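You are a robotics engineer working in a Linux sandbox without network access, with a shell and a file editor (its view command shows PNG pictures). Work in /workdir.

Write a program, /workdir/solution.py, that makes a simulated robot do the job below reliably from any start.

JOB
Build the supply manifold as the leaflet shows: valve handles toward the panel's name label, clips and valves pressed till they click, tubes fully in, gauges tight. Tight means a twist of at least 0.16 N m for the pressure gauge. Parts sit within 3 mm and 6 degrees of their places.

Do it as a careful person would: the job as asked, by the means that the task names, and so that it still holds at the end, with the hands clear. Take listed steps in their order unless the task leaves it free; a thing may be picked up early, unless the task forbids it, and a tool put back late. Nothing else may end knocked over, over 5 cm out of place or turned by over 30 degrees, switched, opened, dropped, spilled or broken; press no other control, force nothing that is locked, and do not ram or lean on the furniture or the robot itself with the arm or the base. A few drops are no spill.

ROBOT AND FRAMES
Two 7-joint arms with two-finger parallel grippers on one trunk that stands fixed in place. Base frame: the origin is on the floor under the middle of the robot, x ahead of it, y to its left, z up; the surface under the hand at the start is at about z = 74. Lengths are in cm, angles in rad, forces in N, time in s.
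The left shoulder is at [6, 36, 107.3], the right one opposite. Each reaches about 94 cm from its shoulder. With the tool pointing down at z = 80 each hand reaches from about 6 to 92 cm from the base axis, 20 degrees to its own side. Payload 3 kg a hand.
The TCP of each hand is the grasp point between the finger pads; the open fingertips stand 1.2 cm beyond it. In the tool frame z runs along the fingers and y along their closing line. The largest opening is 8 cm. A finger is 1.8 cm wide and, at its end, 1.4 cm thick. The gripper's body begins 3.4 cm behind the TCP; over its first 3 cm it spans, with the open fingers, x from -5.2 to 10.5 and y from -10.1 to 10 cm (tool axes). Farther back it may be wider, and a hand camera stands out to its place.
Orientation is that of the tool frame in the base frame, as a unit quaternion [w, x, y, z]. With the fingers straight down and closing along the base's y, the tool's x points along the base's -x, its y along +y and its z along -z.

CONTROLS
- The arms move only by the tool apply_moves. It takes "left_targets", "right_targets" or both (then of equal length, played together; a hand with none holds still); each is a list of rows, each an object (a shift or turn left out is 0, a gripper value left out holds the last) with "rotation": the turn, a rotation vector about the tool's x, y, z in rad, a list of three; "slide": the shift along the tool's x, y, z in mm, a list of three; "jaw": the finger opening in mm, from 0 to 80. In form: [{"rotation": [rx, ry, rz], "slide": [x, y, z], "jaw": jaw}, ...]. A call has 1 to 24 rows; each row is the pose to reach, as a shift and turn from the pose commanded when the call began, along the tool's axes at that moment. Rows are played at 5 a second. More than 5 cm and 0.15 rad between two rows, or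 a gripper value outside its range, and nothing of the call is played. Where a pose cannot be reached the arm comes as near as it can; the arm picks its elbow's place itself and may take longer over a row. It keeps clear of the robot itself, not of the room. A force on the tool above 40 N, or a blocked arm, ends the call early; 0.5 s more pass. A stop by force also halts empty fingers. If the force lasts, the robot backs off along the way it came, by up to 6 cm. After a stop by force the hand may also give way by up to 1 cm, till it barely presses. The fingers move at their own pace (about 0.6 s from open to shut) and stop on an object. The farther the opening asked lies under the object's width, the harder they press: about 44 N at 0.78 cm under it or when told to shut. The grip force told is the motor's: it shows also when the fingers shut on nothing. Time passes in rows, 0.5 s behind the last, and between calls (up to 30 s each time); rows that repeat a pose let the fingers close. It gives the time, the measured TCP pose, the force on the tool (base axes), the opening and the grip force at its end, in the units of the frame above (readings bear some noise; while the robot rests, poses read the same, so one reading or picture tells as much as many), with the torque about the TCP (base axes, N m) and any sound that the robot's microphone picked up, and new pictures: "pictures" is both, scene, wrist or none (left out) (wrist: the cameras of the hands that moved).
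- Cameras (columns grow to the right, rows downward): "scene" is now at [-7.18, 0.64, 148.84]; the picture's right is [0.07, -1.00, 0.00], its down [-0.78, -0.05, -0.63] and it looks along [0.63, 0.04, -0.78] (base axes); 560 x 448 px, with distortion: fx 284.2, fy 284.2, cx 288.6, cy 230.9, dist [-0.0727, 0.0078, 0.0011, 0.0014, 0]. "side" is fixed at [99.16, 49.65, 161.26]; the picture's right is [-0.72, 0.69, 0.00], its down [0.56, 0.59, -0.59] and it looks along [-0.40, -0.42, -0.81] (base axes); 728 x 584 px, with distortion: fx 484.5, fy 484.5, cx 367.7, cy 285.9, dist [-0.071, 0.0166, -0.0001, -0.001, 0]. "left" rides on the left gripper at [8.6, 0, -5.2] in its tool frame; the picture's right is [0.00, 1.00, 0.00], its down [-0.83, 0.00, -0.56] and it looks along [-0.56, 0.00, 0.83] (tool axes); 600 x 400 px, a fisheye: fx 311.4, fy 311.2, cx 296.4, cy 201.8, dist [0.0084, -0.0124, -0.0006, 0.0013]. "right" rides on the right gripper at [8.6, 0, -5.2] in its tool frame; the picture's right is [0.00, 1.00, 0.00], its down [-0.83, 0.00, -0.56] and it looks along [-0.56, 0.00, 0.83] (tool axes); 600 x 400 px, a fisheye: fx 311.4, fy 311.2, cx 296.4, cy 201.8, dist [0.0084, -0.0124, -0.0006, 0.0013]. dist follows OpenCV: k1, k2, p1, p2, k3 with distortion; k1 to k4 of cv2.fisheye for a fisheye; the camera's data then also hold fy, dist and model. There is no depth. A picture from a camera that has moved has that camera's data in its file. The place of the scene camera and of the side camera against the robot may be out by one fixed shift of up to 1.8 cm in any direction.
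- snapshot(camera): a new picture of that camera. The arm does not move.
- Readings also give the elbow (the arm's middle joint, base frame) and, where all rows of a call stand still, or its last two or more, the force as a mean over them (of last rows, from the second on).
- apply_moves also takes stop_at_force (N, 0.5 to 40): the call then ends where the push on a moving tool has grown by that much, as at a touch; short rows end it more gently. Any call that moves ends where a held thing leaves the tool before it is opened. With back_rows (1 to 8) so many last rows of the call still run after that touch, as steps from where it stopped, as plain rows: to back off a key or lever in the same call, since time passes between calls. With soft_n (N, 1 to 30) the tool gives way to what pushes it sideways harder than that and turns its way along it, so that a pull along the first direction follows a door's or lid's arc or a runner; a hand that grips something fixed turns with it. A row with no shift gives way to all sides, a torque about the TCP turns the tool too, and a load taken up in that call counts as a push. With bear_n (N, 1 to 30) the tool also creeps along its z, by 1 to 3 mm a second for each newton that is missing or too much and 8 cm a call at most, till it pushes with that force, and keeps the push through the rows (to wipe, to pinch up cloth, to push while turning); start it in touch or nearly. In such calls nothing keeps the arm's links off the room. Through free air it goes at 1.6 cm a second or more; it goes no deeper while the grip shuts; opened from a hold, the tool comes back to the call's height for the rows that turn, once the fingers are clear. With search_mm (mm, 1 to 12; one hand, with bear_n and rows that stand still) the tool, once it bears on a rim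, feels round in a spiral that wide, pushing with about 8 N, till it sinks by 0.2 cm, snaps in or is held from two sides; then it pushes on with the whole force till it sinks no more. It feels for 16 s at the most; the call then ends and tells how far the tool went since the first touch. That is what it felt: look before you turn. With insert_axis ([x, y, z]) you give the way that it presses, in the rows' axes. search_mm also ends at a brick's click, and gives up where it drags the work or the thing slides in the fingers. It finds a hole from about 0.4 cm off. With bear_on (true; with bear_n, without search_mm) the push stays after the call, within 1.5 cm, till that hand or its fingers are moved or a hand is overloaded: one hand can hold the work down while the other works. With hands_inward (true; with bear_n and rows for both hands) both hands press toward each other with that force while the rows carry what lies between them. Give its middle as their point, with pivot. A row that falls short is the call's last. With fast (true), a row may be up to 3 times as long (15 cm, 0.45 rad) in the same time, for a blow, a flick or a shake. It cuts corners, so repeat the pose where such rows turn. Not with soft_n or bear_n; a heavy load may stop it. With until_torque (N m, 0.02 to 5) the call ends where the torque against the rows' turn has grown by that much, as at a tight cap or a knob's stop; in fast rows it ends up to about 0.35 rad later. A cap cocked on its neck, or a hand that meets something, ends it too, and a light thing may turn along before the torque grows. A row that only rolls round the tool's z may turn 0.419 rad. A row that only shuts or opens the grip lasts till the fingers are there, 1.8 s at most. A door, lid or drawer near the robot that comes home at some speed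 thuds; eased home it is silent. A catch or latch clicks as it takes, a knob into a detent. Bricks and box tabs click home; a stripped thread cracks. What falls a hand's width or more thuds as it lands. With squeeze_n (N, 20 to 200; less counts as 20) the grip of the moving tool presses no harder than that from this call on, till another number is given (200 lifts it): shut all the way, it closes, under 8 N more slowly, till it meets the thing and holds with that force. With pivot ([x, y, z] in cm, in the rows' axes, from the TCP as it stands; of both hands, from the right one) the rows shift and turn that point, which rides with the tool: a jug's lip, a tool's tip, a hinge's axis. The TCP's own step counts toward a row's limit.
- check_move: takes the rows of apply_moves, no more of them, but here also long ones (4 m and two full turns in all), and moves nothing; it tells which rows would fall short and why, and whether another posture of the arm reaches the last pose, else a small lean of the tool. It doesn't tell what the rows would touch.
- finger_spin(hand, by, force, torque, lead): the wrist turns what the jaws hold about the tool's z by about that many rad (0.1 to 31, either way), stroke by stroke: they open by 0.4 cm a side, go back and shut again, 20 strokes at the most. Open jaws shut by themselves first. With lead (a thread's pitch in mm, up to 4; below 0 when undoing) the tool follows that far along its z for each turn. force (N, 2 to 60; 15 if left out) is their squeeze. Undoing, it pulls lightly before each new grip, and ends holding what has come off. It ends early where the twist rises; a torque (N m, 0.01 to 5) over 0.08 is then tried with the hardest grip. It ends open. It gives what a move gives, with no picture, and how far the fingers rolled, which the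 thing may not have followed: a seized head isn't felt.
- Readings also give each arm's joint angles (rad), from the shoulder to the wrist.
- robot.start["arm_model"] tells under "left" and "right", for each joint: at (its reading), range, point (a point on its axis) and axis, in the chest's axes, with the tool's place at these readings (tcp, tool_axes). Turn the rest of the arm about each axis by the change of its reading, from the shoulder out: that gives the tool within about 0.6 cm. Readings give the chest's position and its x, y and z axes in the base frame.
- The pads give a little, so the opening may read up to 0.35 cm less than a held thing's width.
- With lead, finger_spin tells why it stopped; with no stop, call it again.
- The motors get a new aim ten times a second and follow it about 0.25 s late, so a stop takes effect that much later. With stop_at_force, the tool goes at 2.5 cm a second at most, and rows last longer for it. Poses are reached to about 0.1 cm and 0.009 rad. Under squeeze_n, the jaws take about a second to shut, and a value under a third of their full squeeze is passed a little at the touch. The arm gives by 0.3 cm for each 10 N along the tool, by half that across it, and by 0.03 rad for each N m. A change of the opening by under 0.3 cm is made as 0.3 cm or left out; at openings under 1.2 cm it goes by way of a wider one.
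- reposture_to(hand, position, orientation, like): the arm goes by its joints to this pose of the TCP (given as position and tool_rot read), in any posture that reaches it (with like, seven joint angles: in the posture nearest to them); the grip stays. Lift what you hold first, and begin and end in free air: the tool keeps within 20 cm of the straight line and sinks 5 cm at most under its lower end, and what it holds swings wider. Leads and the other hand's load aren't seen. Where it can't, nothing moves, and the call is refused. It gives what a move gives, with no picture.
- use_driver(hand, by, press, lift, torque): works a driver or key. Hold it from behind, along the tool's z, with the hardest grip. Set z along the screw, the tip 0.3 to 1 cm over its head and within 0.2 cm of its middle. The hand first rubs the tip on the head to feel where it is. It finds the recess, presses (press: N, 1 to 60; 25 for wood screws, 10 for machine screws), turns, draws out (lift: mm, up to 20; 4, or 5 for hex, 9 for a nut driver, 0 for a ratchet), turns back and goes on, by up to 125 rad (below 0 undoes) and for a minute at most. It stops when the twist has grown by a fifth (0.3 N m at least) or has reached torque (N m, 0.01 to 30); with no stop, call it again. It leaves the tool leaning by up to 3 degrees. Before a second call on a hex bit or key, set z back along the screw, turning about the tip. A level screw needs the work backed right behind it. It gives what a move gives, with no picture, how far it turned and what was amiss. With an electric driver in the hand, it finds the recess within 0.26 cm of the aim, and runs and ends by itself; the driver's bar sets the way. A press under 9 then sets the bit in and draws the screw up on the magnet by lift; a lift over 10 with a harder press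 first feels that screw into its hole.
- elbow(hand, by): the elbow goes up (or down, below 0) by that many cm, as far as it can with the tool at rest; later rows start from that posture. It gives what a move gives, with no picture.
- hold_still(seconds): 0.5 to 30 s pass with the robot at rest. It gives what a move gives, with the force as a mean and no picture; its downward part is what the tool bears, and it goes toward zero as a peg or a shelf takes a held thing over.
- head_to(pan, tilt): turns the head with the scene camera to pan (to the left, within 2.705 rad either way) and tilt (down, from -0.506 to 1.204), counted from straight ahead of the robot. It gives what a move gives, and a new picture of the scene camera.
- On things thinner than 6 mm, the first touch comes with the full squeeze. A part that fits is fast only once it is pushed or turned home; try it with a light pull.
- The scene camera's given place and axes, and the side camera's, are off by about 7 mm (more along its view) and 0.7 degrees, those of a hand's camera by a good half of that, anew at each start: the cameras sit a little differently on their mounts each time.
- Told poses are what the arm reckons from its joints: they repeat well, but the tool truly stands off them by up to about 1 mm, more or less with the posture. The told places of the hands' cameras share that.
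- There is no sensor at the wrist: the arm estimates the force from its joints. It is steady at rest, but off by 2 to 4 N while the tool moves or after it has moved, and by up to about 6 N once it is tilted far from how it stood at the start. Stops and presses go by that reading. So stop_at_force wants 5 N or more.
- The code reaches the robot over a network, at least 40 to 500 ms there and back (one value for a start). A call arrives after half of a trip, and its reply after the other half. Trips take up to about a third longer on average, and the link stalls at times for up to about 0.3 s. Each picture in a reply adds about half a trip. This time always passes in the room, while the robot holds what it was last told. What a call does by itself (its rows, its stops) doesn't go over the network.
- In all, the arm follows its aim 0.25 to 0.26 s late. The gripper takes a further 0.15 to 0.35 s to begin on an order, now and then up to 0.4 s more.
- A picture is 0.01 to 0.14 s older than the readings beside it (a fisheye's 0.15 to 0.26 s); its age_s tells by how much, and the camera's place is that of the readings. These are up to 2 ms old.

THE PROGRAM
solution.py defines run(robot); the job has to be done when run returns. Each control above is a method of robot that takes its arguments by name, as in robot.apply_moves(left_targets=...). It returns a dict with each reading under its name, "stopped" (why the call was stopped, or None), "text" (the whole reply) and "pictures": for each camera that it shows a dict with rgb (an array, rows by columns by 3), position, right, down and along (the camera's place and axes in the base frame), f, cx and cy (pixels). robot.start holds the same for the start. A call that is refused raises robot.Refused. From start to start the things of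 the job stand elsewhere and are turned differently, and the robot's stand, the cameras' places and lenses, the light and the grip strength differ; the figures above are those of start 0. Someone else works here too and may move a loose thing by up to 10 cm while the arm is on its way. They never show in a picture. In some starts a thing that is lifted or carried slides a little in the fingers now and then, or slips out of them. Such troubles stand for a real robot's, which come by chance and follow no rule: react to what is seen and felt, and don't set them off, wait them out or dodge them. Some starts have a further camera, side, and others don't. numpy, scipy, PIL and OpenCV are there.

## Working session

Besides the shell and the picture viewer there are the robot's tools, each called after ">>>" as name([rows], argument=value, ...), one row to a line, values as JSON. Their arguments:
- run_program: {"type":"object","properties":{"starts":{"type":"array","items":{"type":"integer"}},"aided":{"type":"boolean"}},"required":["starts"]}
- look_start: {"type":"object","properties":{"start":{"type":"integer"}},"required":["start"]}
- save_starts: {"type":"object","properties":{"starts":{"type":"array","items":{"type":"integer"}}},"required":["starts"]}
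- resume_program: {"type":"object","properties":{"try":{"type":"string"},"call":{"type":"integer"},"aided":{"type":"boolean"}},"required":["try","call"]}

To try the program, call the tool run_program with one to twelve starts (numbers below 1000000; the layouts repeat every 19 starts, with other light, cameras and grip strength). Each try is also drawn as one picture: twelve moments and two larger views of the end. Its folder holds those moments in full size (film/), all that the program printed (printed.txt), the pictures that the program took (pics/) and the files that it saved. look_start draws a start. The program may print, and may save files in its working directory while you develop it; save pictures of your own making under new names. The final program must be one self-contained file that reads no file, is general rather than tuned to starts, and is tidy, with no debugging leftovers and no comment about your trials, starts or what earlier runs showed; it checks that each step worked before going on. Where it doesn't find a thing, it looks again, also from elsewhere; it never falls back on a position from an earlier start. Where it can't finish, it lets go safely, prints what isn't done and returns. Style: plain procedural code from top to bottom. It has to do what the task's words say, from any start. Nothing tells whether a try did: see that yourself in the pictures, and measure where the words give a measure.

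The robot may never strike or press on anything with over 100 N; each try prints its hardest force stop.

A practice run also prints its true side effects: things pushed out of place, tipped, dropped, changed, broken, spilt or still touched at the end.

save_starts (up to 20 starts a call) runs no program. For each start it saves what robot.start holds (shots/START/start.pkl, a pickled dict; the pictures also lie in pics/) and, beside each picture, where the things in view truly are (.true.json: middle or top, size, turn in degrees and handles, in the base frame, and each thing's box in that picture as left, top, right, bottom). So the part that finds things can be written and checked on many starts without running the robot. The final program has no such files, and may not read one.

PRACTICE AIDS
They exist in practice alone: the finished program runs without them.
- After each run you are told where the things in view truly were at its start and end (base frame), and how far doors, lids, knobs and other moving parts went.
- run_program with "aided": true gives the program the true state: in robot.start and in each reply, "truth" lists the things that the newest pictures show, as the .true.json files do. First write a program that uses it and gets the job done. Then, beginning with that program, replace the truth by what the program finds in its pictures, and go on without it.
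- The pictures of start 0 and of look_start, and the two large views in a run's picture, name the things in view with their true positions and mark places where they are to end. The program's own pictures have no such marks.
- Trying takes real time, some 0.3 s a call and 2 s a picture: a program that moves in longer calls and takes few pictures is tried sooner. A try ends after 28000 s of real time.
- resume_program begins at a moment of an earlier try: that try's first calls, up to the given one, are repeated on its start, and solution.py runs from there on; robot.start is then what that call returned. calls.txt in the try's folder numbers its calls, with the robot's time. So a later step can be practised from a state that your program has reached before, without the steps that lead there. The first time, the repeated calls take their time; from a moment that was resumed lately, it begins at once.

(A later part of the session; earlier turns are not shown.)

```bash
cd /workdir && cat src/g_grasp.py
```

```text
# ---------------------------------------------------------------- choosing grasps

SLACK, SHALLOW, STAND_OFF = 0.45, 0.95, 10.0
HANDOVER_COST, DETOUR_COST = 3.5, 3.0
WEIGHT = {"header": 6.0, "valve": 1.2, "gauge": 0.8, "tube": 0.1, "clip": 0.1}


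def pinches(kind):
    """Where a part may be pinched: poses in its frame whose y is the closing line. Symmetric twins are left out."""
    across, lengthwise = turn(X, math.pi / 2), turn(Z, math.pi / 2)
    if kind == "header":
        return np.concatenate([shift(x=np.array([-0.3, -1.5, 1.0, -3.0, 2.4, -4.5, 4.0, -5.7, 5.4])),
                               shift(x=np.array([-0.3, -5.7, 5.0])) @ across])
    if kind == "clip":
        along = shift(y=np.array([0, 1.2, 2.2]))
        return np.concatenate([shift(x=np.array([0, 0.45, 0.8])), along @ lengthwise, along @ across])
    if kind == "valve":
        return np.concatenate([combinations(shift(z=np.array([0, 0.9, 1.9, 2.5, 2.8])), ROUND[:12]), across[None]])
    if kind == "gauge":
        return np.array([shift(z=1.1), shift(z=-1.2), across, shift(1.5, 0, 1.2) @ across])
    return np.concatenate([shift(z=np.array([0, 1.5, 2.7])), shift(x=np.array([0.45])) @ across])


@functools.lru_cache(None)
def grasps_for(kind):
    """Tool poses in a part's frame at which the pads hold it well, with their widths and costs."""
    depths = {"clip": (0.35, 0.8, 1.0), "header": (0.3, 0.8, 1.3)}.get(kind, (0.3, 0.7, SHALLOW))
    skin = surface(shape_of(kind, "red")["solids"], 0.15 if kind != "header" else 0.2)
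    found = []
    for pinch, depth in itertools.product(combinations(pinches(kind), turn(Y, np.arange(24) * math.pi / 12)), depths):
        tool = pinch @ shift(z=-depth)
        x, y, z = place(inverse(tool), skin).T
        between = (np.abs(x) < 0.9) & (z > -0.55) & (z < 1.2)
        low, high = y[between].min(), y[between].max()
        beyond = np.abs(y - (low + high) / 2) - (high - low) / 2
        in_the_way = (np.abs(x) < 1.1) & (z < 1.4) & (beyond > np.where(z > -0.8, 0.12, 0.3))
        if in_the_way.any() or ((z < -3.15) & (np.abs(x) < 2.5)).any() or ((z < -4.2) & (np.abs(y) < 2)).any():
            continue
        patches = [np.stack([x, z], 1)[between & (np.abs(y - side) < 0.06)] for side in (low, high)]
        first, second = (patch.mean(0) for patch in patches)
        spread = min(np.sqrt(patch.var(0).sum()) for patch in patches)
        skew = norm(first - second) / (high - low)
        if spread > 0.2 and skew < 0.2 and max(first[1], second[1]) < 0.97:
            tool = tool @ shift(y=(low + high) / 2)
            centre = place(tool, [((first[0] + second[0]) / 2, 0, (first[1] + second[1]) / 2)])[0]
            cost = 0.25 / spread + 6 * skew + 0.04 * WEIGHT[kind] * norm(centre) / spread
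            cost += 4 * (kind == "valve" and 3 < high - low < 5) + 4 * (kind == "gauge" and abs(tool[2, 1]) > 0.5)
            cost += 1.5 * (kind == "header") * max(abs(centre[0]) - 3, 0) + 4 * (depth == SHALLOW) + 6 * (high - low > 7)
            found += [(way @ tool @ roll, high - low, way[:3, :3] @ centre, cost)
                      for way in either_way_up(kind) for roll in ROUND[::12]]
    poses, widths, centres, costs = map(np.array, zip(*found))
    return SimpleNamespace(poses=poses, widths=widths, centres=centres, costs=costs)


FINGER_POINTS = surface(finger_shape(0)[3:], 0.3)
FINGER_COSTS, PALM_COSTS = (np.inf, 2.5, 0.8, 0.2, 0.05, 0), (np.inf, 5, 1.3, 0.45, 0.15, 0)


def finger_room(maps, tools, openings):
    """The margin that both open fingers keep."""
    sides = [tools @ flip @ shift(y=openings / 2) for flip in ROUND[::12]]
    return np.minimum(*[room_around(maps, side, FINGER_POINTS, above=0) for side in sides])


def hand_costs(tools, widths, maps, steepest=0.9):
    """For each arm: the cost of having the open hand at each pose, and of the last stretch there along its z."""
    openings = np.minimum(widths + 2 * SLACK, 8)
    lean = np.arccos(np.clip(-tools[:, 2, 2], -1, 1))
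    costs = 1.5 * lean ** 2 + 0.3 * lean + 3 * np.abs(tools[:, 2, 1])
    alive = np.nonzero((lean < steepest) & (np.abs(tools[:, 2, 1]) < 0.55) & (widths > 0))[0]
    for back, share in ((0, 1.0), (2, 0.1), (4, 0.1)):
        there = tools[alive] @ shift(z=-back)
        fingers = np.interp(finger_room(maps, there, openings[alive]), (0, *MARGINS), FINGER_COSTS)
        alive, there, fingers = (part[np.isfinite(fingers)] for part in (alive, there, fingers))
        costs[alive] += share * (fingers + np.interp(room_around(maps, there, PALM_POINTS), (0, *MARGINS), PALM_COSTS))
        alive = alive[np.isfinite(costs[alive])]
    found = {arm: np.full(len(tools), np.inf) for arm in ARMS}
    for arm in ARMS if len(alive) else ():
        found[arm][alive] = costs[alive] + strain(arm, tools[alive], maps)
    return found


def access(thing, where, usable=True, without=()):
    """For each arm, symmetric twin and grasp: the cost of the hand's place, with the part at `where`."""
    grasps, twins = grasps_for(thing.kind), SYMMETRIES[thing.kind]
    found = hand_costs(combinations(where @ twins, grasps.poses), np.tile(grasps.widths * usable, len(twins)),
                       obstacles([thing, *without]))
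    return {arm: costs.reshape(len(twins), -1) for arm, costs in found.items()}


def strain(arm, tools, maps):
    """The cost of reaching poses, of backing off from them and of rising from them.

    It grows toward the joints' ends, with a straight wrist, with links near things, and across the other arm's side.
    """
    angles, room = posture(arm, tools)
    backed = track(arm, angles, tools @ shift(z=-4), 3, free=ELBOW_UP)[0]
    rising = follow(arm, angles, moved(tools[:, None], np.outer([4, 10], Z)))[0]
    room = np.min([room, joint_room(arm, backed) + 0.005, joint_room(arm, rising[:, 0]) + 0.03], 0)
    costs = 0.08 / np.maximum(room, 0.03) + 2.5 * (joint_room(arm, rising[:, 1]) < 0.05)
    costs += 5 * np.clip(0.4 - angles[:, 5], 0, 0.4) + 6 * (links_room(maps, arm, angles) < 0.5)
    costs += np.maximum(0, -SIDE[arm] * tools[:, 1, 3]) / 40 + ill_luck(arm, tools)
    apart = arms_apart(arm, angles, posture(OTHER[arm], rest_pose(OTHER[arm], ALOFT)[None])[0])
    return np.where((room > 0.06) & (links_room(maps, arm, angles, NARROW) > 0.5) & (apart > 7), costs, np.inf)


def mountable(kind):
    """Which grasps can press a part home, or turn it, without twisting it in the fingers."""
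    grasps = grasps_for(kind)
    if kind == "header":
        return np.abs(grasps.poses[:, 2, 1]) < 0.1
    centred = norm(grasps.centres[:, :2]) < (0.7 if kind == "valve" else 0.35)
    return centred & (grasps.poses[:, 2, 2] < -0.999) & (grasps.widths > 3) if kind == "gauge" else centred


def hand_balls(tools, widths):
    """Centres and radii of balls that lie within the hands."""
    fingers = np.array([(0, side * y, z) for side in (-1, 1) for y, z in ((0.75, 0.3), (1.4, -1.1), (1.7, -2.5))])
    body = np.array([(0, y, -5.6) for y in range(-8, 9, 2)] + [(0, y, -9) for y in (-7, -2.5, 2.5, 7)]
                    + [(-3.5, 0, -6.4), (9.3, 0, -6.4)])
    fingers = fingers + np.sign(fingers) * Y * widths[:, None, None] / 2
    centres = np.concatenate([place(tools, fingers), place(tools, body)], 1)
    return np.float32(centres), np.float32([0.4] * 6 + [2.3] * 9 + [3.0] * 4 + [1.8, 1.5])


def hands_apart(giver, giver_width, taker, taker_width):
    """How near two hands come while one takes over from the other; the poses are in the part's frame."""
    nearest = np.inf
    for still, still_width, moving, moving_width in ((giver, giver_width, taker, taker_width),
                                                     (taker, taker_width, giver, giver_width)):
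        solids = placed(still, np.concatenate([finger_shape(still_width), PALM]))
        fingers = place(ROUND[::12] @ shift(y=moving_width / 2 + SLACK), FINGER_POINTS[::5]).reshape(-1, 3)
        path = moving @ shift(z=-np.array([0, 1.5, 3.5]))
        nearest = min(nearest, distance_to(solids, place(path, PALM_POINTS[::4])).min(),
                      distance_to(solids, place(path, fingers)).min() + 1.0)
    return nearest


def meeting_pose(holds, maps):
    """A pose of the part, over the table, that both arms reach with their grasps; None if there is none."""
    first, second = (holds[arm][:3, 2] for arm in ARMS)
    between = frame((0, 0, 0), -(first + second) + 0.01 * holds["left"][:3, 0], second - first)
    chance = np.random.default_rng(0)
    count = 400
    turns = (turn(Z, math.pi / 2 + chance.uniform(-0.7, 0.7, count)) @ turn(Y, chance.uniform(-0.6, 0.6, count))
             @ turn(X, chance.uniform(-1, 1, count) * (1.2 if first @ second > -0.9 else math.pi)))
    spots = np.stack([state.front + chance.uniform(13, 31, count), chance.uniform(-14, 14, count),
                      TABLE + chance.uniform(18, 34, count)], 1)
    poses = moved(turns @ inverse(between), spots)
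    costs, angles = 0.05 * (spots[:, 2] - TABLE) + 10 * fall_risk(spots), {}
    for arm in ARMS:
        tools = poses @ holds[arm]
        angles[arm], room = posture(arm, tools)
        room = np.minimum(room, posture(arm, tools @ shift(z=-STAND_OFF))[1])
        clear = (room > 0.12) & (links_room(maps, arm, angles[arm]) > 1)
        for back in (0, STAND_OFF):
            clear[clear] = room_around(maps, tools[clear] @ shift(z=-back), PALM_POINTS[::3], above=1.5) >= 2
        costs = costs + np.where(clear, 0.3 / np.maximum(room, 0.1) + np.maximum(0, tools[:, 2, 2]), np.inf)
        costs += 5 * np.clip(0.4 - angles[arm][:, 5], 0, 0.4)
        costs += ill_luck(arm, tools) + ill_luck(arm, tools @ shift(z=-STAND_OFF))
    costs[arms_apart("left", angles["left"], angles["right"]) < 6] = np.inf
    return poses[costs.argmin()] if np.isfinite(costs.min()) else None


def best_few(costs, count):
    order = np.argsort(costs, kind="stable")[:count]
    return order[np.isfinite(costs[order])]


def plan_handover(kind, giver, offers, offer_widths, offer_costs, wishes, limit=np.inf):
    """The best way for the other arm to take a part over; `wishes` are the costs of its grasps after that."""
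    grasps, twins, maps = grasps_for(kind), SYMMETRIES[kind], obstacles()
    offered, wished = best_few(offer_costs, 250), best_few(wishes, 240 // len(twins))
    if not len(offered) or not len(wished) or offer_costs.min() + wishes.min() > limit:
        return None
    takes = combinations(twins, grasps.poses[wished])
    giving, radii = hand_balls(offers[offered], offer_widths[offered])
    taking = hand_balls(takes, np.tile(grasps.widths[wished], len(twins)) + SLACK)[0]
    rough = np.array([(cdist(balls, taking.reshape(-1, 3)) - radii[:, None]).min(0) for balls in giving])
    rough = (rough.reshape(len(offered), len(takes), -1) - radii).min(2)
    costs = offer_costs[offered, None] + np.tile(wishes[wished], len(twins)) + np.interp(rough, (1.2, 2.6), (1.5, 0))
    costs[(offers[offered, :3, 2] @ takes[:, :3, 2].T > 0.6) | (rough < 1.2)] = np.inf
    best, least = None, 1.3 if len(offers) > 1 else 1.15
    for pair in best_few(costs.ravel(), 150):
        one, two = np.unravel_index(pair, costs.shape)
        if costs[one, two] > limit - 0.3:
            break
        offer, wish = offered[one], wished[two % len(wished)]
        room = hands_apart(offers[offer], offer_widths[offer], takes[two], grasps.widths[wish])
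        cost = costs[one, two] + (np.interp(room, (1.15, 1.3, 1.6, 2.2), (3, 1.5, 0.4, 0)) if room > least else np.inf)
        meeting = meeting_pose({giver: offers[offer], OTHER[giver]: takes[two]}, maps) if cost < limit else None
        if meeting is not None:
            limit = cost
            best = SimpleNamespace(cost=cost, offer=offer, grasp=takes[two], width=grasps.widths[wish],
                                   index=wish, meeting=meeting, room=room)
    return best


def wishes_for(thing, goal, mounting):
    """For each arm and grasp, the cost of bringing a part to its goal."""
    found = access(thing, goal, mountable(thing.kind) if mounting else True)
    return {arm: (2 if mounting else 1) * costs.min(0) + grasps_for(thing.kind).costs for arm, costs in found.items()}


def plan_pick(kind, picks, wishes):
    """The arm and the grasp with which to pick a part up, with a handover only where that is needed."""
    grasps, plans = grasps_for(kind), []
    for arm, costs in picks.items():
        twin, index = np.unravel_index((costs + wishes[arm]).argmin(), costs.shape)
        plans.append((costs[twin, index] + wishes[arm][index], arm, twin, index, None))
    for arm, costs in picks.items():
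        limit = min(plan[0] for plan in plans) - HANDOVER_COST
        offer_costs = costs.min(0) + grasps.costs
        way = plan_handover(kind, arm, grasps.poses, grasps.widths, offer_costs, wishes[OTHER[arm]], limit)
        if way:
            plans.append((way.cost + HANDOVER_COST, arm, costs[:, way.offer].argmin(), way.offer, way))
    cost, arm, twin, index, way = min(plans, key=lambda plan: plan[0])
    return SimpleNamespace(cost=cost, arm=arm, grasp=SYMMETRIES[kind][twin] @ grasps.poses[index],
                           width=grasps.widths[index], way=way)


def parking_poses(thing, turns):
    """Poses at which a part, turned one of these ways, could be set down on level ground; the roomiest first."""
    heights = height_map([thing])
    highest, lowest = cv2.dilate(heights, disc(6)), cv2.erode(heights, disc(6))
    xs, ys = state.front + np.arange(6, 50, 1.5), np.arange(state.right + 8, state.left - 8, 1.5)
    spots = np.stack(np.meshgrid(xs, ys, 0.0), -1).reshape(-1, 3)
    ground = heights[cells_of(spots)]
    tall, low = (ndimage.distance_transform_edt(heights < TABLE + over)[cells_of(spots)] * CELL for over in (4.5, 1.5))
    reach = norm(spots[:, None, :2] - [model.points[0, :2] for model in state.model.values()])
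    costs = (0.5 * np.maximum(13 - tall, 0) + 0.5 * np.maximum(7 - low, 0) + 0.2 * np.maximum(reach.min(1) - 66, 0)
             + 0.015 * reach.max(1) + 0.3 * np.maximum(state.front + 13 - spots[:, 0], 0))
    poses = []
    for turned in combinations(ROUND[::3], turns):
        points = place(turned, thing.points)
        cells = cells_of(spots[:, None] + points[::1 + len(points) // 60])
        level = (highest[cells].max(1) - lowest[cells].min(1) < 0.05) & (ground < TABLE + 1)
        level &= spots[:, 0] + points[:, 0].min() > state.front + 3
        poses.append((moved(turned, spots + Z * (ground - points[:, 2].min())[:, None])[level], costs[level]))
    poses, costs = map(np.concatenate, zip(*poses))
    order = np.argsort(costs + np.random.default_rng(0).uniform(0, 0.05, len(costs)))
    return poses[order], costs[order]


def lying_turn(thing, where):
    """How a part that is turned like `where` comes to lie on level ground; a valve rolls onto its handle."""
    turned = levelled(thing, where)
    if thing.kind == "valve" and abs(turned[2, 2]) < 0.5:
        rolls = turned @ turn(Z, np.arange(0, 1.8, 0.02)[:, None] * [1, -1]).reshape(-1, 4, 4)
        return rolls[np.abs(rolls[:, 2, 1] - 0.36).argsort(kind="stable")[:4].min()]
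    return turned


def plan_parking(thing, picks, wishes=None, away_from=None):
    """A pick and a free place for a part, from which it can go on as wished."""
    upright = [np.eye(4)] if wishes else []
    poses, costs = parking_poses(thing, [lying_turn(thing, thing.pose)] + upright)
    if wishes:
        for arm in ARMS:
            costs = costs + 0.2 * np.maximum(norm(poses[:, :2, 3] - state.model[arm].points[0, :2]) - 76, 0)
    if away_from is not None:
        costs = costs + np.maximum(17 - norm(poses[:, :2, 3] - away_from[:2]), 0)
    best = SimpleNamespace(cost=np.inf)
    for _ in range(14 if any(np.isfinite(cost).any() for cost in picks.values()) and len(poses) else 0):
        spot, crowding = poses[costs.argmin()], costs.min()
        near, same_way_up = norm(poses[:, :2, 3] - spot[:2, 3]) < 9, np.abs(poses[:, 2, :3] - spot[2, :3]).max(1) < 0.1
        costs = costs + near * (0.3 + 1.2 * same_way_up + 9 * (gap(poses, spot)[1] < 0.3))
        onward = plan_pick(thing.kind, access(thing, spot), wishes).cost if wishes else 0.3 * crowding
        if onward < best.cost:
            plan = plan_pick(thing.kind, picks, wishes_for(thing, spot, False))
            plan.cost, plan.thing, plan.goal, plan.mounting = plan.cost + onward + DETOUR_COST, thing, spot, False
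            best = min(best, plan, key=lambda plan: plan.cost)
        if best.cost < 14 - 6 * (not wishes):
            break
    return best


def plan_clearing(thing, wishes):
    """A plan to set aside a loose part that stands in the hand's way to this one."""
    near = [other for other in neighbours(thing, 6) if other.kind in PARTS and not other.mounted]
    near = sorted(near, key=lambda other: norm(other.pose[:2, 3] - thing.pose[:2, 3]) - other.pose[2, 3])[:5]
    best = SimpleNamespace(cost=np.inf)
    for count in (1, 2, 3):
        gains = [(min((costs + grasps_for(thing.kind).costs + np.minimum(wishes[arm], 5)).min() for arm, costs
                      in access(thing, thing.pose, without=group).items()), group)
                 for group in itertools.combinations(near, count) if best.cost > 4 + 6 * count]
        for onward, group in sorted(gains, key=lambda gain: gain[0])[:2]:
            for blocker in group if onward + 5 * count < best.cost else ():
                plan = plan_parking(blocker, access(blocker, blocker.pose), away_from=thing.pose[:3, 3])
                plan.cost += onward + 5 * (count - 1)
                best = min(best, plan, key=lambda plan: plan.cost)
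    return best


def plan_step(candidates, seat):
    """The next pick toward getting one of the candidates onto the seat: straight there, or to a free place first."""
    wishes = wishes_for(candidates[0], seat, True)
    if not any(np.isfinite(costs).any() for costs in wishes.values()):
        return SimpleNamespace(cost=np.inf)
    picks, plans = [access(thing, thing.pose) for thing in candidates], []
    for thing, own in zip(candidates, picks):
        plan = plan_pick(thing.kind, own, wishes)
        plan.thing, plan.goal, plan.mounting = thing, seat, True
        plans.append(plan)
    for thing, own in zip(candidates, picks):
        if min(plan.cost for plan in plans) > (9 if plans[-1].cost > 14 or len(plans) == len(picks) else 14):
            plans.append(plan_parking(thing, own, wishes))
    for thing in candidates:
        if min(plan.cost for plan in plans) > (14 if len(plans) > 2 * len(picks) else 10):
            plans.append(plan_clearing(thing, wishes))
    return min(plans, key=lambda plan: plan.cost)
```

```bash
cd /workdir && cat src/d_move.py
```

```text
# ---------------------------------------------------------------- free space

CELL, CORNER, CELLS = 0.2, np.array([10.0, -90.0]), (600, 900)
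MARGINS, WIDE, NARROW, WALL = (0.1, 0.3, 0.6, 1.0, 2.0), 2.0, 1.0, 200


def cells_of(points):
    return tuple(np.clip((points[..., axis] - CORNER[axis]) / CELL, 0, CELLS[axis] - 1).astype(int) for axis in (0, 1))


def disc(radius):
    span = np.arange(-math.ceil(radius), math.ceil(radius) + 1)
    return (np.hypot(span[:, None], span) <= radius + 0.01).astype(np.uint8)


def height_map(without=()):
    """The height of everything known to stand on the table."""
    heights = state.ground.copy()
    for thing in standing():
        if not among(thing, without):
            points = place(thing.pose, thing.dense)
            np.maximum.at(heights, cells_of(points), points[:, 2].astype(np.float32))
    return heights


def obstacles(without=()):
    """Height maps, widened by each of the margins."""
    heights = height_map(without)
    return [cv2.dilate(heights, disc(margin / CELL)) for margin in MARGINS]


def room_around(maps, poses, points, above=1.0):
    """The widest margin that the points keep at each pose; `above` scales its upright part."""
    room = np.zeros(len(poses))
    for first in range(0, len(poses), 500):
        part = np.float32(poses[first:first + 500, :3])
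        there = (part[..., :3] @ np.float32(points).T + part[..., 3:]).swapaxes(1, 2)
        rows, columns = cells_of(there)
        cells, alive = rows * CELLS[1] + columns, np.arange(len(there))
        for margin, heights in zip(MARGINS, maps):
            alive = alive[(there[alive, :, 2] - heights.take(cells[alive])).min(1) > above * margin + 0.05]
            room[first + alive] = margin
    return room


# Balls that cover an arm: the joint that each hangs on, its radius, and its offsets along the joints' axes.
LINKS = [(0, 6.5, {1: -6}), (0, 6.5, {1: 6}), (0, 6.5, {2: 12}), (0, 6.5, {2: 22}), (3, 6.5, {3: -6}), (3, 6.5, {3: 6}),
         (5, 6.5, {4: -32}), (5, 6.5, {4: -24}), (5, 5, {4: -17, 5: 6}), (5, 4.5, {4: -9, 5: 8}), (5, 6, {5: 7}),
         (5, 5.5, {}), (6, 5, {6: -15}), (6, 5, {6: -7})]
LINK_JOINTS, LINK_RADII = (np.array([link[column] for link in LINKS]) for column in (0, 1))
LINK_OFFSETS = np.array([[offsets.get(joint, 0) for joint in range(7)] for _, _, offsets in LINKS])
HAND_BALLS = np.array([(0, -6, -7), (0, 6, -7), (6, 0, -6), (0, 0, -2), (0, 4, -14), (0, 0, -21)])
UNDERSIDE = unit([(*around[:2, 0], -slope) for slope in (0.2, 1.2) for around in ROUND[::3]] + [-Z])


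def link_balls(arm, angles):
    """Centres of the balls along an arm; the arms are each other's mirror image."""
    _, jacobian, centres = forward(arm, angles)
    return centres[:, LINK_JOINTS] - SIDE[arm] * LINK_OFFSETS @ np.swapaxes(jacobian[:, 3:], 1, 2)


def links_room(maps, arm, angles, berth=WIDE):
    """How far an arm's links keep from the walls and above what is on the table, beyond their berth."""
    balls = link_balls(arm, angles)
    walls = ((state.back, state.left) - balls[..., :2]).min(2) - LINK_RADII
    points = balls[:, 6:, None] + (LINK_RADII[6:, None, None] + 1.5 * berth - 2) * UNDERSIDE
    heights = maps[-1][cells_of(points)]
    return np.minimum(walls.min(1) - 3, (points[..., 2] - heights * (heights < WALL)).min((1, 2)) - 2)


def arms_apart(arm, angles, other_angles):
    """The distance between the arms, and between each arm and the other's hand."""
    own, other = (np.concatenate([link_balls(which, at), place(forward(which, at)[0], HAND_BALLS)], 1)
                  for which, at in ((arm, angles), (OTHER[arm], other_angles)))
    radii = np.append(LINK_RADII, [5.5] * len(HAND_BALLS))
    gaps = norm(own[:, :, None] - other[:, None]) - radii[:, None] - radii
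    gaps[:, len(LINKS):, len(LINKS):] = np.inf
    return gaps.min((1, 2))


# ---------------------------------------------------------------- moving

LEG, ALOFT = np.linspace(0, 1, 6), 134


def tool_pose(arm):
    w, x, y, z = state.reply[f"{arm}_tool_rot"]
    return pose(state.reply[f"{arm}_position"], Rotation.from_quat([x, y, z, w]).as_matrix())


def joints(arm):
    return np.array(state.reply[f"{arm}_joint angles"])


def opening(arm):
    return state.reply[f"{arm}_opening"]


def force(arm):
    return np.array(state.reply[f"{arm}_wrist_force"])


def command(control, **arguments):
    """Calls one of the robot's controls, counts the clicks heard, and lets what is held follow the hands."""
    try:
        state.reply = getattr(state.robot, control)(**arguments)
    except state.robot.Refused as refusal:
        raise Setback(f"{control} was refused: {refusal}")
    state.clicks += "snap" in state.reply["text"]
    for arm, hold in state.holds.items():
        hold.thing.pose = tool_pose(arm) @ inverse(hold.grasp)
    return state.reply


def rows_for(arm, path, jaw=None):
    steps = inverse(tool_pose(arm)) @ path
    grip = {} if jaw is None else {"jaw": float(np.clip(jaw * 10, 0, 80))}
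    return [{"rotation": rotation.tolist(), "slide": (step[:3, 3] * 10).tolist(), **grip}
            for step, rotation in zip(steps, turn_vector(steps))]


def play(arm, path, jaw=None, **options):
    return command("apply_moves", **{f"{arm}_targets": rows_for(arm, np.asarray(path), jaw)}, **options)


def paced(corners, pace):
    """Poses through the corners, at most `pace` cm apart and with a like limit on their turn."""
    distances, angles = gap(corners[:-1], corners[1:])
    marks = np.concatenate([[0], np.cumsum(np.maximum(distances / pace, angles / min(0.125, pace * 0.05)) + 1e-6)])
    path = []
    for mark in np.linspace(0, marks[-1], 1 + math.ceil(marks[-1]))[1:]:
        leg = min(np.searchsorted(marks, mark) - 1, len(corners) - 2)
        path.append(blend(corners[leg], corners[leg + 1], [(mark - marks[leg]) / (marks[leg + 1] - marks[leg])])[0])


def failure(arm, where, message):
    """The setback of a hand at a pose; such poses are shunned from now on."""
    state.failed.append((arm, where))
    return Setback(message)


def ill_luck(arm, tools):
    """The cost of the failures that a hand has met with near each pose."""
    return sum(2.5 * (norm(tools[:, :2, 3] - where[:2, 3]) < 5) * (gap(where, tools)[1] < 0.5)
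               for which, where in state.failed if which == arm)


def glide(arm, corners, pace=2.0, jaw=None, **options):
    """Moves through the given poses and checks that the tool got there."""
    path = paced(np.concatenate([tool_pose(arm)[None], np.reshape(corners, (-1, 4, 4))]), pace)
    for leg in np.array_split(path, math.ceil(len(path) / 20)):
        reply = play(arm, np.concatenate([leg, leg[-1:]]), jaw, **options)
        if not reply["stopped"] and norm(force(arm)) < 14 and 0.2 < gap(tool_pose(arm), leg[-1])[0] < 2:
            reply = play(arm, [leg[-1]] * 2, jaw, **options)
        distance, angle = gap(tool_pose(arm), leg[-1])
        if reply["stopped"] or distance > 0.6 or angle > 0.04:
            reason = reply["stopped"] or "it fell short"
            raise failure(arm, path[-1], f"the {arm} hand did not get to its aim ({reason})")


def set_jaws(arm, width, **options):
    play(arm, [tool_pose(arm)] * 5, width, **options)


def carried_points(arm):
    """Points on a hand and on its load, which may swing in the fingers, the more so the longer its lever."""
    points = [PALM_POINTS[::3], surface(finger_shape(opening(arm)), 1.0)]
    if arm in state.holds:
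        hold = state.holds[arm]
        sway = 0.1 + 0.012 * WEIGHT[hold.thing.kind] * norm(hold.grasp[:3, 3])
        points += list(place(turn(Y, sway * np.array([0, 1, -1])) @ inverse(hold.grasp), hold.thing.points[::3]))
    return np.concatenate(points)


def carried_solids(arm, tool):
    hold = state.holds.get(arm)
    load = [placed(tool @ inverse(hold.grasp), hold.thing.solids)] if hold else []
    return np.concatenate([hand_solids(tool, opening(arm), False)] + load)


def fall_risk(centres):
    """The chance that a part which fell from each of these places would bounce off the table's front edge."""
    scatter = 0.7 * np.maximum(centres[..., 2] - TABLE - 1.5, 0.5)
    inward = (centres[..., 0] - state.front) / scatter
    return np.where(inward > 0, np.exp(-inward ** 2) / 2, 1.0)


def load_risk(arm, tools):
    """The fall risk of a hand's load at each tool pose."""
    return fall_risk((tools @ inverse(state.holds[arm].grasp))[..., :3, 3]) if arm in state.holds else 0.0


def lines(arm, goal, goal_angles, winding=False):
    """Ways to the goal: up, across with the wrist's natural turn, and down.

    The short ones come first, and with a load those that keep it low and away from the table's edge.
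    """
    start, angles = tool_pose(arm), joints(arm)
    shares = np.linspace(0, 1, 25)[:, None]
    turning = forward(arm, angles + shares * (goal_angles - angles))[0]
    turning[0], turning[-1] = start, goal
    inward = unit((state.model[arm].points[0] - (start[:3, 3] + goal[:3, 3]) / 2) * [1, 1, 0])
    shapes = [(height, height, *bulge * inward) for height in (0, 84, 88, 93, 98, 104, 111) for bulge in (0, 8, -10)]
    if arm in state.holds:
        firsts, lasts = (np.arange(end[2, 3], 105, 3) for end in (start, goal))
        shapes += itertools.product(firsts, lasts, (0, 7, 14), [0], (0, 4))
    if winding:
        chance = np.random.default_rng(len(state.failed))
        shapes = chance.uniform((78, 78, -20, -20, 0), (112, 112, 20, 20, 15), (80, 5))
    paths = []
    for first, last, *bulge in shapes:
        ends = [np.append(end[:2, 3], max(end[2, 3], height)) for end, height in ((start, first), (goal, last))]
        across = pose(ends[0] + shares * (ends[1] - ends[0]) + np.sin(math.pi * shares) * bulge, turning[:, :3, :3])
        paths.append(np.concatenate([blend(start, across[0], LEG), across[1:-1], blend(across[-1], goal, LEG)]))
    paths = np.array(paths)
    trails, rooms = follow(arm, angles, paths)
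    drifts = np.abs(trails[:, -1] - goal_angles).max(1)
    costs = (gap(paths[:, :-1], paths[:, 1:])[0] * (1 + 20 * load_risk(arm, paths[:, 1:]))).sum(1)
    costs += 30 * np.maximum(drifts - 0.3, 0)
    usable = (rooms > room_to_keep(arm, angles)) & (joint_room(arm, trails[:, -1]) > 0.05)
    usable &= drifts < (2 if winding else 0.9)
    return [SimpleNamespace(path=paths[index], trail=trails[index], by_joints=False)
            for index in np.argsort(costs, kind="stable") if usable[index]]


def swings(arm, goal, goal_angles):
    """Ways to the goal, the lowest first: up, or up and away from the shoulder; across by the joints; and down."""
    ends = []
    for tool, angles in ((tool_pose(arm), joints(arm)), (goal, goal_angles)):
        outward = unit((tool[:3, 3] - state.model[arm].points[0]) * [1, 1, 0])
        rises = np.outer([0, 4, 8, 13, 19, 26], Z).tolist() + np.outer([8, 16], Z + 0.5 * outward).tolist()
        paths = moved(tool, np.array(rises)[:, None] * LEG[:, None])
        trails, rooms = follow(arm, angles, paths)
        ends.append([(rise[2], path, trail) for rise, path, trail, room in zip(rises, paths, trails, rooms)
                     if room > room_to_keep(arm, angles)])
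    pairs = sorted(itertools.product(*ends), key=lambda pair: pair[0][0] + pair[1][0])
    for (_, up, rising), (_, down, falling) in pairs:
        middle = np.linspace(rising[-1], falling[-1], 25)
        yield SimpleNamespace(path=np.concatenate([up, forward(arm, middle)[0], down[::-1]]),
                              trail=np.concatenate([rising, middle, falling[::-1]]), by_joints=True)


ROUTES = (lines, swings, functools.partial(lines, winding=True))


def clear_of_other(arm, way, other_angles, berth=WIDE):
    """Whether an arm that goes this way keeps away from the other one, or at least comes no nearer."""
    apart = arms_apart(arm, way.trail, other_angles[None])
    other_hand = carried_solids(OTHER[arm], forward(OTHER[arm], other_angles[None])[0][0])
    hands = distance_to(other_hand, place(way.path, carried_points(arm)[::3])).min(1)
    return apart.min() > min(2 * berth, apart[0] - 0.3) and hands.min() > min(1.5 * berth, hands[0] - 0.3)


def plan_travel(arm, goal, maps, berth, routes=ROUTES, other_angles=None):
    """The first clear way to the goal, or None. The berth round the hand may shrink only right over the way's ends."""
    angles, room = posture(arm, goal[None])
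    points = carried_points(arm)
    for way in (way for route in routes if room[0] > 0.03 for way in route(arm, goal, angles[0])):
        fine, links = paced(way.path, 1.2), links_room(maps, arm, way.trail, berth)
        aside = np.min([norm(fine[:, :2, 3] - end[:2, 3]) + gap(fine, end)[1] * 10 for end in way.path[[0, -1]]], 0)
        if (links.min() > min(0, links[0] - 0.3)
                and (room_around(maps, fine, points) >= np.minimum(aside - 0.2, berth)).all()
                and clear_of_other(arm, way, joints(OTHER[arm]) if other_angles is None else other_angles, berth)):
            return way
    return None


def swing(arm, angles):
    """Takes an arm to a posture by its joints, in short steps so that it keeps to the straight way there."""
    for like in np.linspace(joints(arm), angles, 1 + math.ceil(np.abs(angles - joints(arm)).max() / 0.6))[1:]:
        tool = forward(arm, like[None])[0][0]
        x, y, z, w = Rotation.from_matrix(tool[:3, :3]).as_quat().tolist()
        reply = command("reposture_to", hand=arm, position=tool[:3, 3].tolist(), orientation=[w, x, y, z],
                        like=like.tolist())
        if reply["stopped"]:
            raise failure(arm, tool, f"the {arm} arm was stopped ({reply['stopped']})")


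def straighten_elbow(arm, maps):
    """Gives an arm whose elbow has drifted aside its upright posture again, where there is room for that."""
    here = tool_pose(arm)
    angles, room = posture(arm, here[None])
    trail = np.linspace(joints(arm), angles[0], 20)
    elbows = forward(arm, trail[[0, -1]])[2][:, 3]
    if room[0] > 0.03 and (np.abs(trail[-1] - trail[0]).max() > 0.35 or norm(elbows[1] - elbows[0]) > 5):
        way, links = SimpleNamespace(path=forward(arm, trail)[0], trail=trail), links_room(maps, arm, trail)
        if (room_around(maps, way.path, carried_points(arm)).min() >= 2 and gap(here, way.path)[0].max() < 8
                and links.min() > min(0, links[0] - 0.3) and clear_of_other(arm, way, joints(OTHER[arm]))):
            swing(arm, angles[0])


def go(arm, way, maps, jaw=None):
    """Follows a planned way, more slowly with a load."""
    pace = 3.0 if arm in state.holds else 4.0
    if way.by_joints:
        glide(arm, way.path[len(LEG) - 1], pace)
        swing(arm, way.trail[-len(LEG)])
    glide(arm, way.path[-1] if way.by_joints else way.path, pace, jaw)
    straighten_elbow(arm, maps)


def rest_pose(arm, height=110):
    return shift(37, SIDE[arm] * 36, height) @ DOWN


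def find_way(arm, goal, maps, berth):
    """A clear way to the goal, or None; the other hand makes way for it if it holds nothing."""
    other = OTHER[arm]
    for routes in (ROUTES[:1], ROUTES[1:]):
        way = plan_travel(arm, goal, maps, berth, routes)
        for aside in () if other in state.holds else (rest_pose(other), rest_pose(other, ALOFT)):
            if not way and plan_travel(arm, goal, maps, berth, routes, posture(other, aside[None])[0][0]):
                retreat = plan_travel(other, aside, maps, berth)
                if retreat:
                    go(other, retreat, maps)
                    way = plan_travel(arm, goal, maps, berth, routes)
        if way:
            return way
    return None


def travel(arm, goal, jaw=None, detours=True):
    """Takes the hand through free air to the goal; if need be by way of the open middle, or with a narrower berth."""
    maps = obstacles()
    straighten_elbow(arm, maps)
    for berth in (WIDE, NARROW):
        way = find_way(arm, goal, maps, berth)
        detour = detours and not way and find_way(arm, shift(52, SIDE[arm] * 22, 102) @ DOWN, maps, berth)
        if detour:
            go(arm, detour, maps)
            way = find_way(arm, goal, maps, berth)
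        if way:
            return go(arm, way, maps, jaw)
    raise failure(arm, goal, f"no clear way for the {arm} hand")


def retire(arm):
    """Takes a hand out of the way, as far as that can be done."""
    for aside in (rest_pose(arm), rest_pose(arm, ALOFT), moved(tool_pose(arm), 10 * Z)):
        try:
            return travel(arm, aside)
        except Setback as setback:
            print("Setback:", setback)
```

```bash
cd /workdir && cat src/f_find.py
```

```text
# ---------------------------------------------------------------- finding things

# The shares of a thing's borders that the pictures must show for it to count as found.
SURE, LIKELY = 0.55, 0.35


def find_table(view):
    """Finds the green table top in a picture from the head; there are walls at its left and behind it."""
    xs, ys = np.meshgrid(np.arange(15, 150.0), np.arange(-115, 115.0), indexing="ij")
    spots = project(view, np.stack([xs, ys, np.full_like(xs, TABLE)], -1))
    red, green, _ = np.moveaxis(sample(cv2.blur(view.light, (3, 3)), *spots), -1, 0)
    greenish = (sample(view.shares[..., 0], *spots) > 90) & (green > 1.15 * red)
    patches = ndimage.label(ndimage.binary_opening(greenish))[0]
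    top = (patches > 0) & (np.bincount(patches.ravel())[patches] > 400)
    if top.sum() < 3000:
        return False
    state.front, state.back = xs[top.sum(1) > 20][0, 0], xs[top].max()
    state.right, state.left = ys[0, top.sum(0) > 20][[0, -1]]
    state.middle = (state.left + state.right) / 2
    state.table = np.array([box(((state.front + state.back) / 2, state.middle, TABLE - 1),
                                (state.back - state.front, state.left - state.right, 2), "green")], SOLID)
    return True


def find_leaflet(view):
    """Finds the white leaflet, which leans back on its stand, in a picture from the head."""
    rim = np.array([(0, side, height) for side in (-21, 21) for height in np.linspace(2, 28, 8)]
                   + [(0, side, height) for side in np.linspace(-19, 19, 10) for height in (0, 30)])
    inward = np.where(np.abs(rim[:, 1:2]) > 20, -np.sign(rim[:, 1:2]) * Y, np.sign(15 - rim[:, 2:]) * Z)
    white = cv2.GaussianBlur(view.shares[..., COLOURS.index("white")], (0, 0), 1)
    spots = shift(*np.meshgrid(np.arange(state.front + 20, state.back - 10), state.middle + np.arange(-40, 41)), TABLE)
    found = []
    for yaw in turn(Z, np.linspace(-0.5, 0.5, 21)):
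        poses = spots.reshape(-1, 4, 4) @ yaw @ turn(Y, LEAN)
        inner, outer = (sample(white, *project(view, place(poses, rim + way * inward))).mean(1) for way in (1, -1.5))
        found.append(((inner - outer).max(), poses[(inner - outer).argmax()]))
    contrast, where = max(found, key=lambda entry: entry[0])
    return [new_thing("leaflet", None, where)] if contrast > 60 else []


VOXEL = 0.4
SIGHTS = [Z] + [(turn(Z, step * math.pi / 3 + lean) @ turn(Y, lean))[:3, 2] for lean in (0.4, 0.7) for step in range(6)]


def evidence(views):
    """For a grid of places over the table, how often the views show each material there."""
    corner = np.array([state.front - 3, state.right, TABLE + VOXEL / 2])
    counts = (155, int((state.left - state.right) / VOXEL), 23)
    grid = (np.float32(corner) + VOXEL * np.stack(np.indices(counts, np.float32), -1)).reshape(-1, counts[2], 3)
    shares = np.zeros((len(COLOURS), len(grid), counts[2]), np.float32)
    for view in views:
        distance = norm(grid[:, 5] - camera_pose(view)[:3, 3])
        free = open_pixels(view)
        visible = sample(free, *project(view, grid[:, 5].reshape(counts[:2] + (3,)))).ravel() > 0
        near = np.nonzero((distance < 58) & visible)[0]
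        shown = view.shares * free[..., None]
        for part in np.array_split(near, 8) if len(near) > 8 else ():
            weight = (30 / np.maximum(distance[part], 25)).astype(np.float32) ** 2
            shares[:, part] += np.moveaxis(sample(shown, *project(view, grid[part])), -1, 0) * weight[:, None]
    seen = shares.sum(0) / 255
    shares /= 255 * (seen + 0.1)
    return SimpleNamespace(corner=corner, shares=shares.reshape(-1, *counts), seen=seen.reshape(counts))


def flat_guesses(volume, kind):
    """Poses at which a wooden slab's rim stands out from the green table, the likeliest first."""
    half = shape_of(kind, None)["solids"]["half"][0]
    green, wood = volume.shares[:2, :, :, int(2 * half[2] / VOXEL)]
    offsets = VOXEL * np.stack(np.mgrid[-55:56, -55:56], -1)
    yaws, scores = turn(Z, np.arange(0, math.pi, 0.04)), []
    for yaw in yaws:
        beyond = (np.abs(offsets @ yaw[:2, :2]) - half[:2]).max(-1)
        kernel = -np.sign(beyond) * (np.abs(beyond) < 1.5)
        scores.append(cv2.filter2D(wood - green, -1, kernel / np.abs(kernel).sum()))
    best, scores = np.argmax(scores, 0), np.max(scores, 0)
    peaks = np.argwhere((scores == ndimage.maximum_filter(scores, 9)) & (scores > 0.15))
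    for cell in sorted(map(tuple, peaks), key=lambda cell: -scores[cell]):
        for flip in ROUND[::12]:
            yield shift(*volume.corner[:2] + VOXEL * np.array(cell), TABLE) @ yaws[best[cell]] @ flip, scores[cell]


def resting_poses(kind):
    """The ways that a thing may stand or lie on the table, on a board, across its edge or on the panel."""
    lying, levels = turn(X, math.pi / 2), (0, BOARD / 2, BOARD, PANEL)
    turns = {"header": turn(X, np.array([0, 0.5, -0.5, math.pi / 2, -math.pi / 2])),
             "clip": [np.eye(4), turn(X, 0.3), turn(Y, 0.5), turn(Y, math.pi / 2)],
             "gauge": [np.eye(4), turn(X, math.pi), lying, turn(X, 1.0)],
             "valve": [np.eye(4), *turn(Y, math.pi / 2) @ turn(Z, np.array([0.5, 0.1, -0.4, -1.0, -1.57]))],
             "tube": [np.eye(4), lying]}[kind]
    lowest = [place(turned, shape_of(kind, "red")["dense"])[:, 2].min() for turned in turns]
    return [moved(turned, (TABLE + level - low) * Z) for turned, low in zip(turns, lowest) for level in levels]


@functools.lru_cache(None)
def signatures(kind, colour):
    """For each resting pose and each material: places round the thing, and the evidence to expect there."""
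    shape, chance, found = shape_of(kind, colour), np.random.default_rng(0), []
    for rest in resting_poses(kind):
        solids, marks = placed(rest, shape["solids"]), {}
        for material in set(solids["colour"]) - {len(COLOURS) - 1}:
            points = surface(solids[solids["colour"] == material], 2 * shape["spacing"])
            points = points[(points[:, 2] > TABLE) & (points[:, 2] < TABLE + 8.5)]
            if len(points):
                points = chance.choice(points, 96) + chance.normal(0, [0.7, 0.7, 0.4], (96, 3)) * shape["spacing"] * 4
                points[:, 2] = TABLE + VOXEL * (np.clip((points[:, 2] - TABLE) // VOXEL, 0, 22) + 0.5)
                first = [cast(solids, points + 40 * sight, np.tile(-sight, (96, 1)))[1] for sight in SIGHTS]
                expected = np.mean([(index >= 0) & (solids["colour"][index] == material) for index in first], 0)
                if expected.std() > 0.08:
                    marks[material] = points, expected.astype(np.float32)
        found.append((rest, marks))
    return found


def agreement(observed, expected):
    """Concordance of each row with the expected values: 1 when alike, 0 when unrelated."""
    mean = observed.mean(1)
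    spread = (observed * observed).mean(1) - mean ** 2 + expected.var() + (mean - expected.mean()) ** 2
    return 2 * (observed @ (expected - expected.mean())) / len(expected) / spread


def guesses(volume, kind, colour, taken):
    """Poses at which the evidence looks like the thing, the likeliest first; `taken` marks places to pass over."""
    size = shape_of(kind, colour)["size"]
    stride = 1 if size < 8 else 2
    yaws = turn(Z, np.linspace(0, 2 * math.pi, math.ceil(6.3 * size), endpoint=False))
    counts = volume.seen.shape
    poses, scores = [], []
    for rest, marks in signatures(kind, colour):
        level = min(int((rest[2, 3] - TABLE) / VOXEL), 22)
        filled = volume.shares[list(marks), :, :, level].sum(0)
        cells = stride * np.argwhere(((filled > 0.45) & ~taken[:, :, level])[::stride, ::stride])
        starts = (cells @ [counts[1] * counts[2], counts[2]])[:, None]
        for yaw in yaws if len(cells) else ():
            score = 0
            for material, (points, expected) in marks.items():
                steps = np.rint((place(yaw, points) - volume.corner * Z) / VOXEL).astype(int)
                steps = steps @ [counts[1] * counts[2], counts[2], 1]
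                observed = volume.shares[material].take(starts + steps, mode="clip")
                score = score + agreement(observed, expected) / len(marks)
            best = np.argsort(-score)[:60]
            poses.append(moved(yaw @ rest, np.pad(volume.corner[:2] + VOXEL * cells[best], ((0, 0), (0, 1)))))
            scores.append(score[best])
    if not poses:
        return
    poses, scores = np.concatenate(poses), np.concatenate(scores)
    order = np.argsort(-scores)[:(scores > 0.2).sum()]
    poses, scores, twins = poses[order], scores[order], combinations(either_way_up(kind), SYMMETRIES[kind])
    while len(poses):
        yield poses[0], scores[0]
        near = np.nonzero(norm(poses[:, :3, 3] - poses[0, :3, 3]) < max(1.6, size / 4))[0]
        alike = np.einsum("nij,sij->ns", poses[near, :3, :3], (poses[0] @ twins)[:, :3, :3]).max(1) > 2.6
        poses, scores = np.delete(poses, near[alike], 0), np.delete(scores, near[alike])


def best_views(views, thing, count):
    """The nearest views that have the thing in sight."""
    points = place(thing.pose, thing.points[::7])
    worth = [in_sight(view, points).mean() / norm(view.told[:3, 3] - thing.pose[:3, 3]) for view in views]
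    return [views[index] for index in np.argsort(worth)[::-1][:count] if worth[index] > 0]


def standing():
    """The known things that no hand carries."""
    return [thing for thing in state.things if not among(thing, [hold.thing for hold in state.holds.values()])]


def neighbours(thing, reach=12):
    return [other for other in standing()
            if other is not thing and norm(other.pose[:3, 3] - thing.pose[:3, 3]) < thing.size + other.size + reach]


def overlap(thing, other):
    """How deep two things reach into each other."""
    if norm(other.pose[:3, 3] - thing.pose[:3, 3]) > thing.size + other.size:
        return 0.0
    points = np.concatenate([thing.points, thing.solids["pose"][:, :3, 3]])
    return -distance_to(placed(other.pose, other.solids), place(thing.pose, points)).min()


def perched(thing, other):
    """Whether a part stands upright on the panel's pins, or on what is mounted."""
    return (other.mounted or other.kind == "panel") and abs(thing.pose[2, 2]) > 0.98 and thing.pose[2, 3] > TABLE + 6


def flat_prior(thing, give=3.0):
    """The prior of a panel or a board: it lies flat on the table."""
    flat = shift(*thing.pose[:2, 3], TABLE) @ turn(Z, math.atan2(thing.pose[1, 0], thing.pose[0, 0]))
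    return prior(thing, flat, flat, [give, give, 0.03, 0.001, 0.001, give / 12])


def swing_to(axis, goal):
    """The least turn that takes an axis to a direction."""
    across = np.cross(axis, goal)
    return spin(unit(across) * math.atan2(norm(across), axis @ goal))


def levelled(thing, where):
    """The turn nearest to `where` in which a part rests on level ground."""
    turned = pose(rotation=where[:3, :3])
    axis = turned[:3, 2] if thing.kind in ("valve", "tube", "gauge") else turned[:3, np.abs(turned[2, :3]).argmax()]
    if abs(axis[2]) > 0.75 or thing.kind in ("clip", "header"):
        return swing_to(axis, np.sign(axis[2]) * Z) @ turned
    return turned if thing.kind == "gauge" else swing_to(axis, unit(axis * [1, 1, 0])) @ turned


def resting_prior(thing, give=0.5):
    """The prior of a loose part: it touches the ground, and rests squarely on it where that is level."""
    floor, points, centre = floor_map(), place(thing.pose, thing.dense), thing.pose[:3, 3]
    under, body = floor[cells_of(points)], thing.dense[thing.dense[:, 1] > (-1.4 if thing.kind == "valve" else -np.inf)]
    if under.max() > TABLE + PANEL + 0.3:
        return prior(thing, thing.pose, shift(*centre), [give, give, 0.1] + [0.05] * 3)
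    leaning = any(other.kind in PARTS and overlap(thing, other) > -0.15 for other in neighbours(thing, 0))
    if leaning or under[norm(points[:, :2] - centre[:2]) < 0.5].min() < under.max() - 0.05 and not on_peg(thing):
        points = place(thing.pose, body)
        sunk = (cv2.erode(floor, disc(2))[cells_of(points)] - points[:, 2]).max()
        lifted, doubt = (moved(thing.pose, min(sunk, 0.4) * Z), 0.04) if sunk > -0.12 else (thing.pose, 0.15)
        return prior(thing, lifted, shift(*centre), [give, give, doubt] + [0.15] * 3)
    turned, ground = levelled(thing, thing.pose), TABLE + BOARD if on_peg(thing) else under.max()
    flat = moved(turned, np.append(centre[:2], ground - place(turned, body)[:, 2].min()))
    if thing.kind in ("valve", "tube", "gauge") and abs(flat[2, 2]) < 0.75:
        return prior(thing, flat, frame(flat[:3, 3], Z, flat[:3, 2]), [give, give, 0.04, 0.3, 0.02, 0.2])
    return prior(thing, flat, shift(*flat[:3, 3]), [give, give, 0.02, 0.004, 0.004, 0.2])


def on_peg(thing):
    upright = thing.kind in ("valve", "tube", "gauge") and abs(thing.pose[2, 2]) > 0.95
    return upright and any(norm(peg - thing.pose[:2, 3]) < 0.6 for peg in state.pegs)


def floor_map():
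    """The height of what the parts lie on."""
    return height_map([thing for thing in state.things if thing.kind in PARTS and not thing.mounted])


def mark_pegs():
    """Enters the boards' pegs in the ground; the parts that stand on them tell which way round a board lies."""
    tubes = [thing.pose[:2, 3] for thing in state.things if thing.kind == "tube"]
    for board in (thing for thing in state.things if thing.kind == "board" and tubes):
        ways = [place(board.pose, PEGS * [across, along, 1])[:, :2] for across in (1, -1) for along in (1, -1)]
        state.pegs += list(max(ways, key=lambda pegs: (cdist(pegs, tubes) < 0.8).sum()))
    for peg in state.pegs:
        points = surface(np.array([rod((*peg, TABLE + BOARD), 0.65, 2 * PEG)], SOLID), CELL / 2)
        np.maximum.at(state.ground, cells_of(points), points[:, 2].astype(np.float32))


def settle(views, thing, reaches):
    """Fits one thing to the views and notes how well they bear it out."""
    views = best_views(views, thing, 8)
    nudges = [view.nudge for view in views]
    flat = [flat_prior(thing)] if thing.kind in ("panel", "board") else []
    thing.support, thing.border = support(refine(views, [thing], neighbours(thing), reaches, flat))
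    for view, nudge in zip(views, nudges):
        view.nudge = nudge


def occupied(volume):
    """The voxels that known things fill."""
    taken = np.zeros(volume.seen.shape, bool)
    for thing in state.things:
        cells = np.rint((place(thing.pose, thing.dense) - volume.corner) / VOXEL).astype(int)
        taken[tuple(cells[((cells >= 0) & (cells < taken.shape)).all(1)].T)] = True
    return ndimage.binary_fill_holes(ndimage.binary_dilation(taken)) | cloth(volume)[..., None]


def cloth(volume):
    """Where the red rag lies: red that is broader than any part."""
    red = (volume.shares[COLOURS.index("red"), :, :, 1:6].mean(2) > 0.4).astype(np.uint8)
    return cv2.dilate(cv2.erode(cv2.morphologyEx(red, cv2.MORPH_CLOSE, disc(2)), disc(8)), disc(15)) > 0


def mark_cloth(volume):
    spots = volume.corner[:2] + VOXEL * np.argwhere(cloth(volume))
    covered = np.zeros(CELLS, np.uint8)
    covered[cells_of(spots)] = 1
    state.ground = np.maximum(state.ground, cv2.dilate(covered, disc(2)) * np.float32(TABLE + 5))


def find(volume, views, kind, wanted, hints=()):
    """Adds things of a kind to the known things: at most `wanted` of each colour. `hints` are poses to try first."""
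    reaches = (7, 5, 3, 3, 2) if kind in PARTS else (14, 10, 7, 4, 3)
    taken, tried = occupied(volume), []
    for colour, count in wanted.items():
        offered = guesses(volume, kind, colour, taken) if kind in PARTS else flat_guesses(volume, kind)
        for where, score in itertools.chain(((hint, 0.3) for hint in hints), itertools.islice(offered, 12 + 8 * count)):
            sure = pick_apart([thing for thing in tried if thing.support > SURE and thing.colour == colour], wanted)
            if len(sure) == count and score < 0.85 * min(other.score for other in sure):
                break
            thing = new_thing(kind, colour, where)
            settle(views, thing, reaches)
            thing.score = score
            if kind in REVERSIBLE and thing.pose[2, 2] < 0:
                thing.pose = thing.pose @ FLIP
            solid = [other for other in state.things if not perched(thing, other)]
            if thing.support > LIKELY and all(overlap(thing, other) < 0.5 for other in solid):
                tried.append(thing)
    state.things += pick_apart(tried, wanted)


def pick_apart(things, wanted):
    """The best borne out of the things that do not claim the same place."""
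    kept = []
    for thing in sorted(things, key=lambda thing: -thing.support - 0.3 * thing.score):
        if (sum(other.colour == thing.colour for other in kept) < wanted[thing.colour]
                and all(overlap(thing, other) < 0.4 for other in kept)):
            kept.append(thing)
    return kept
```

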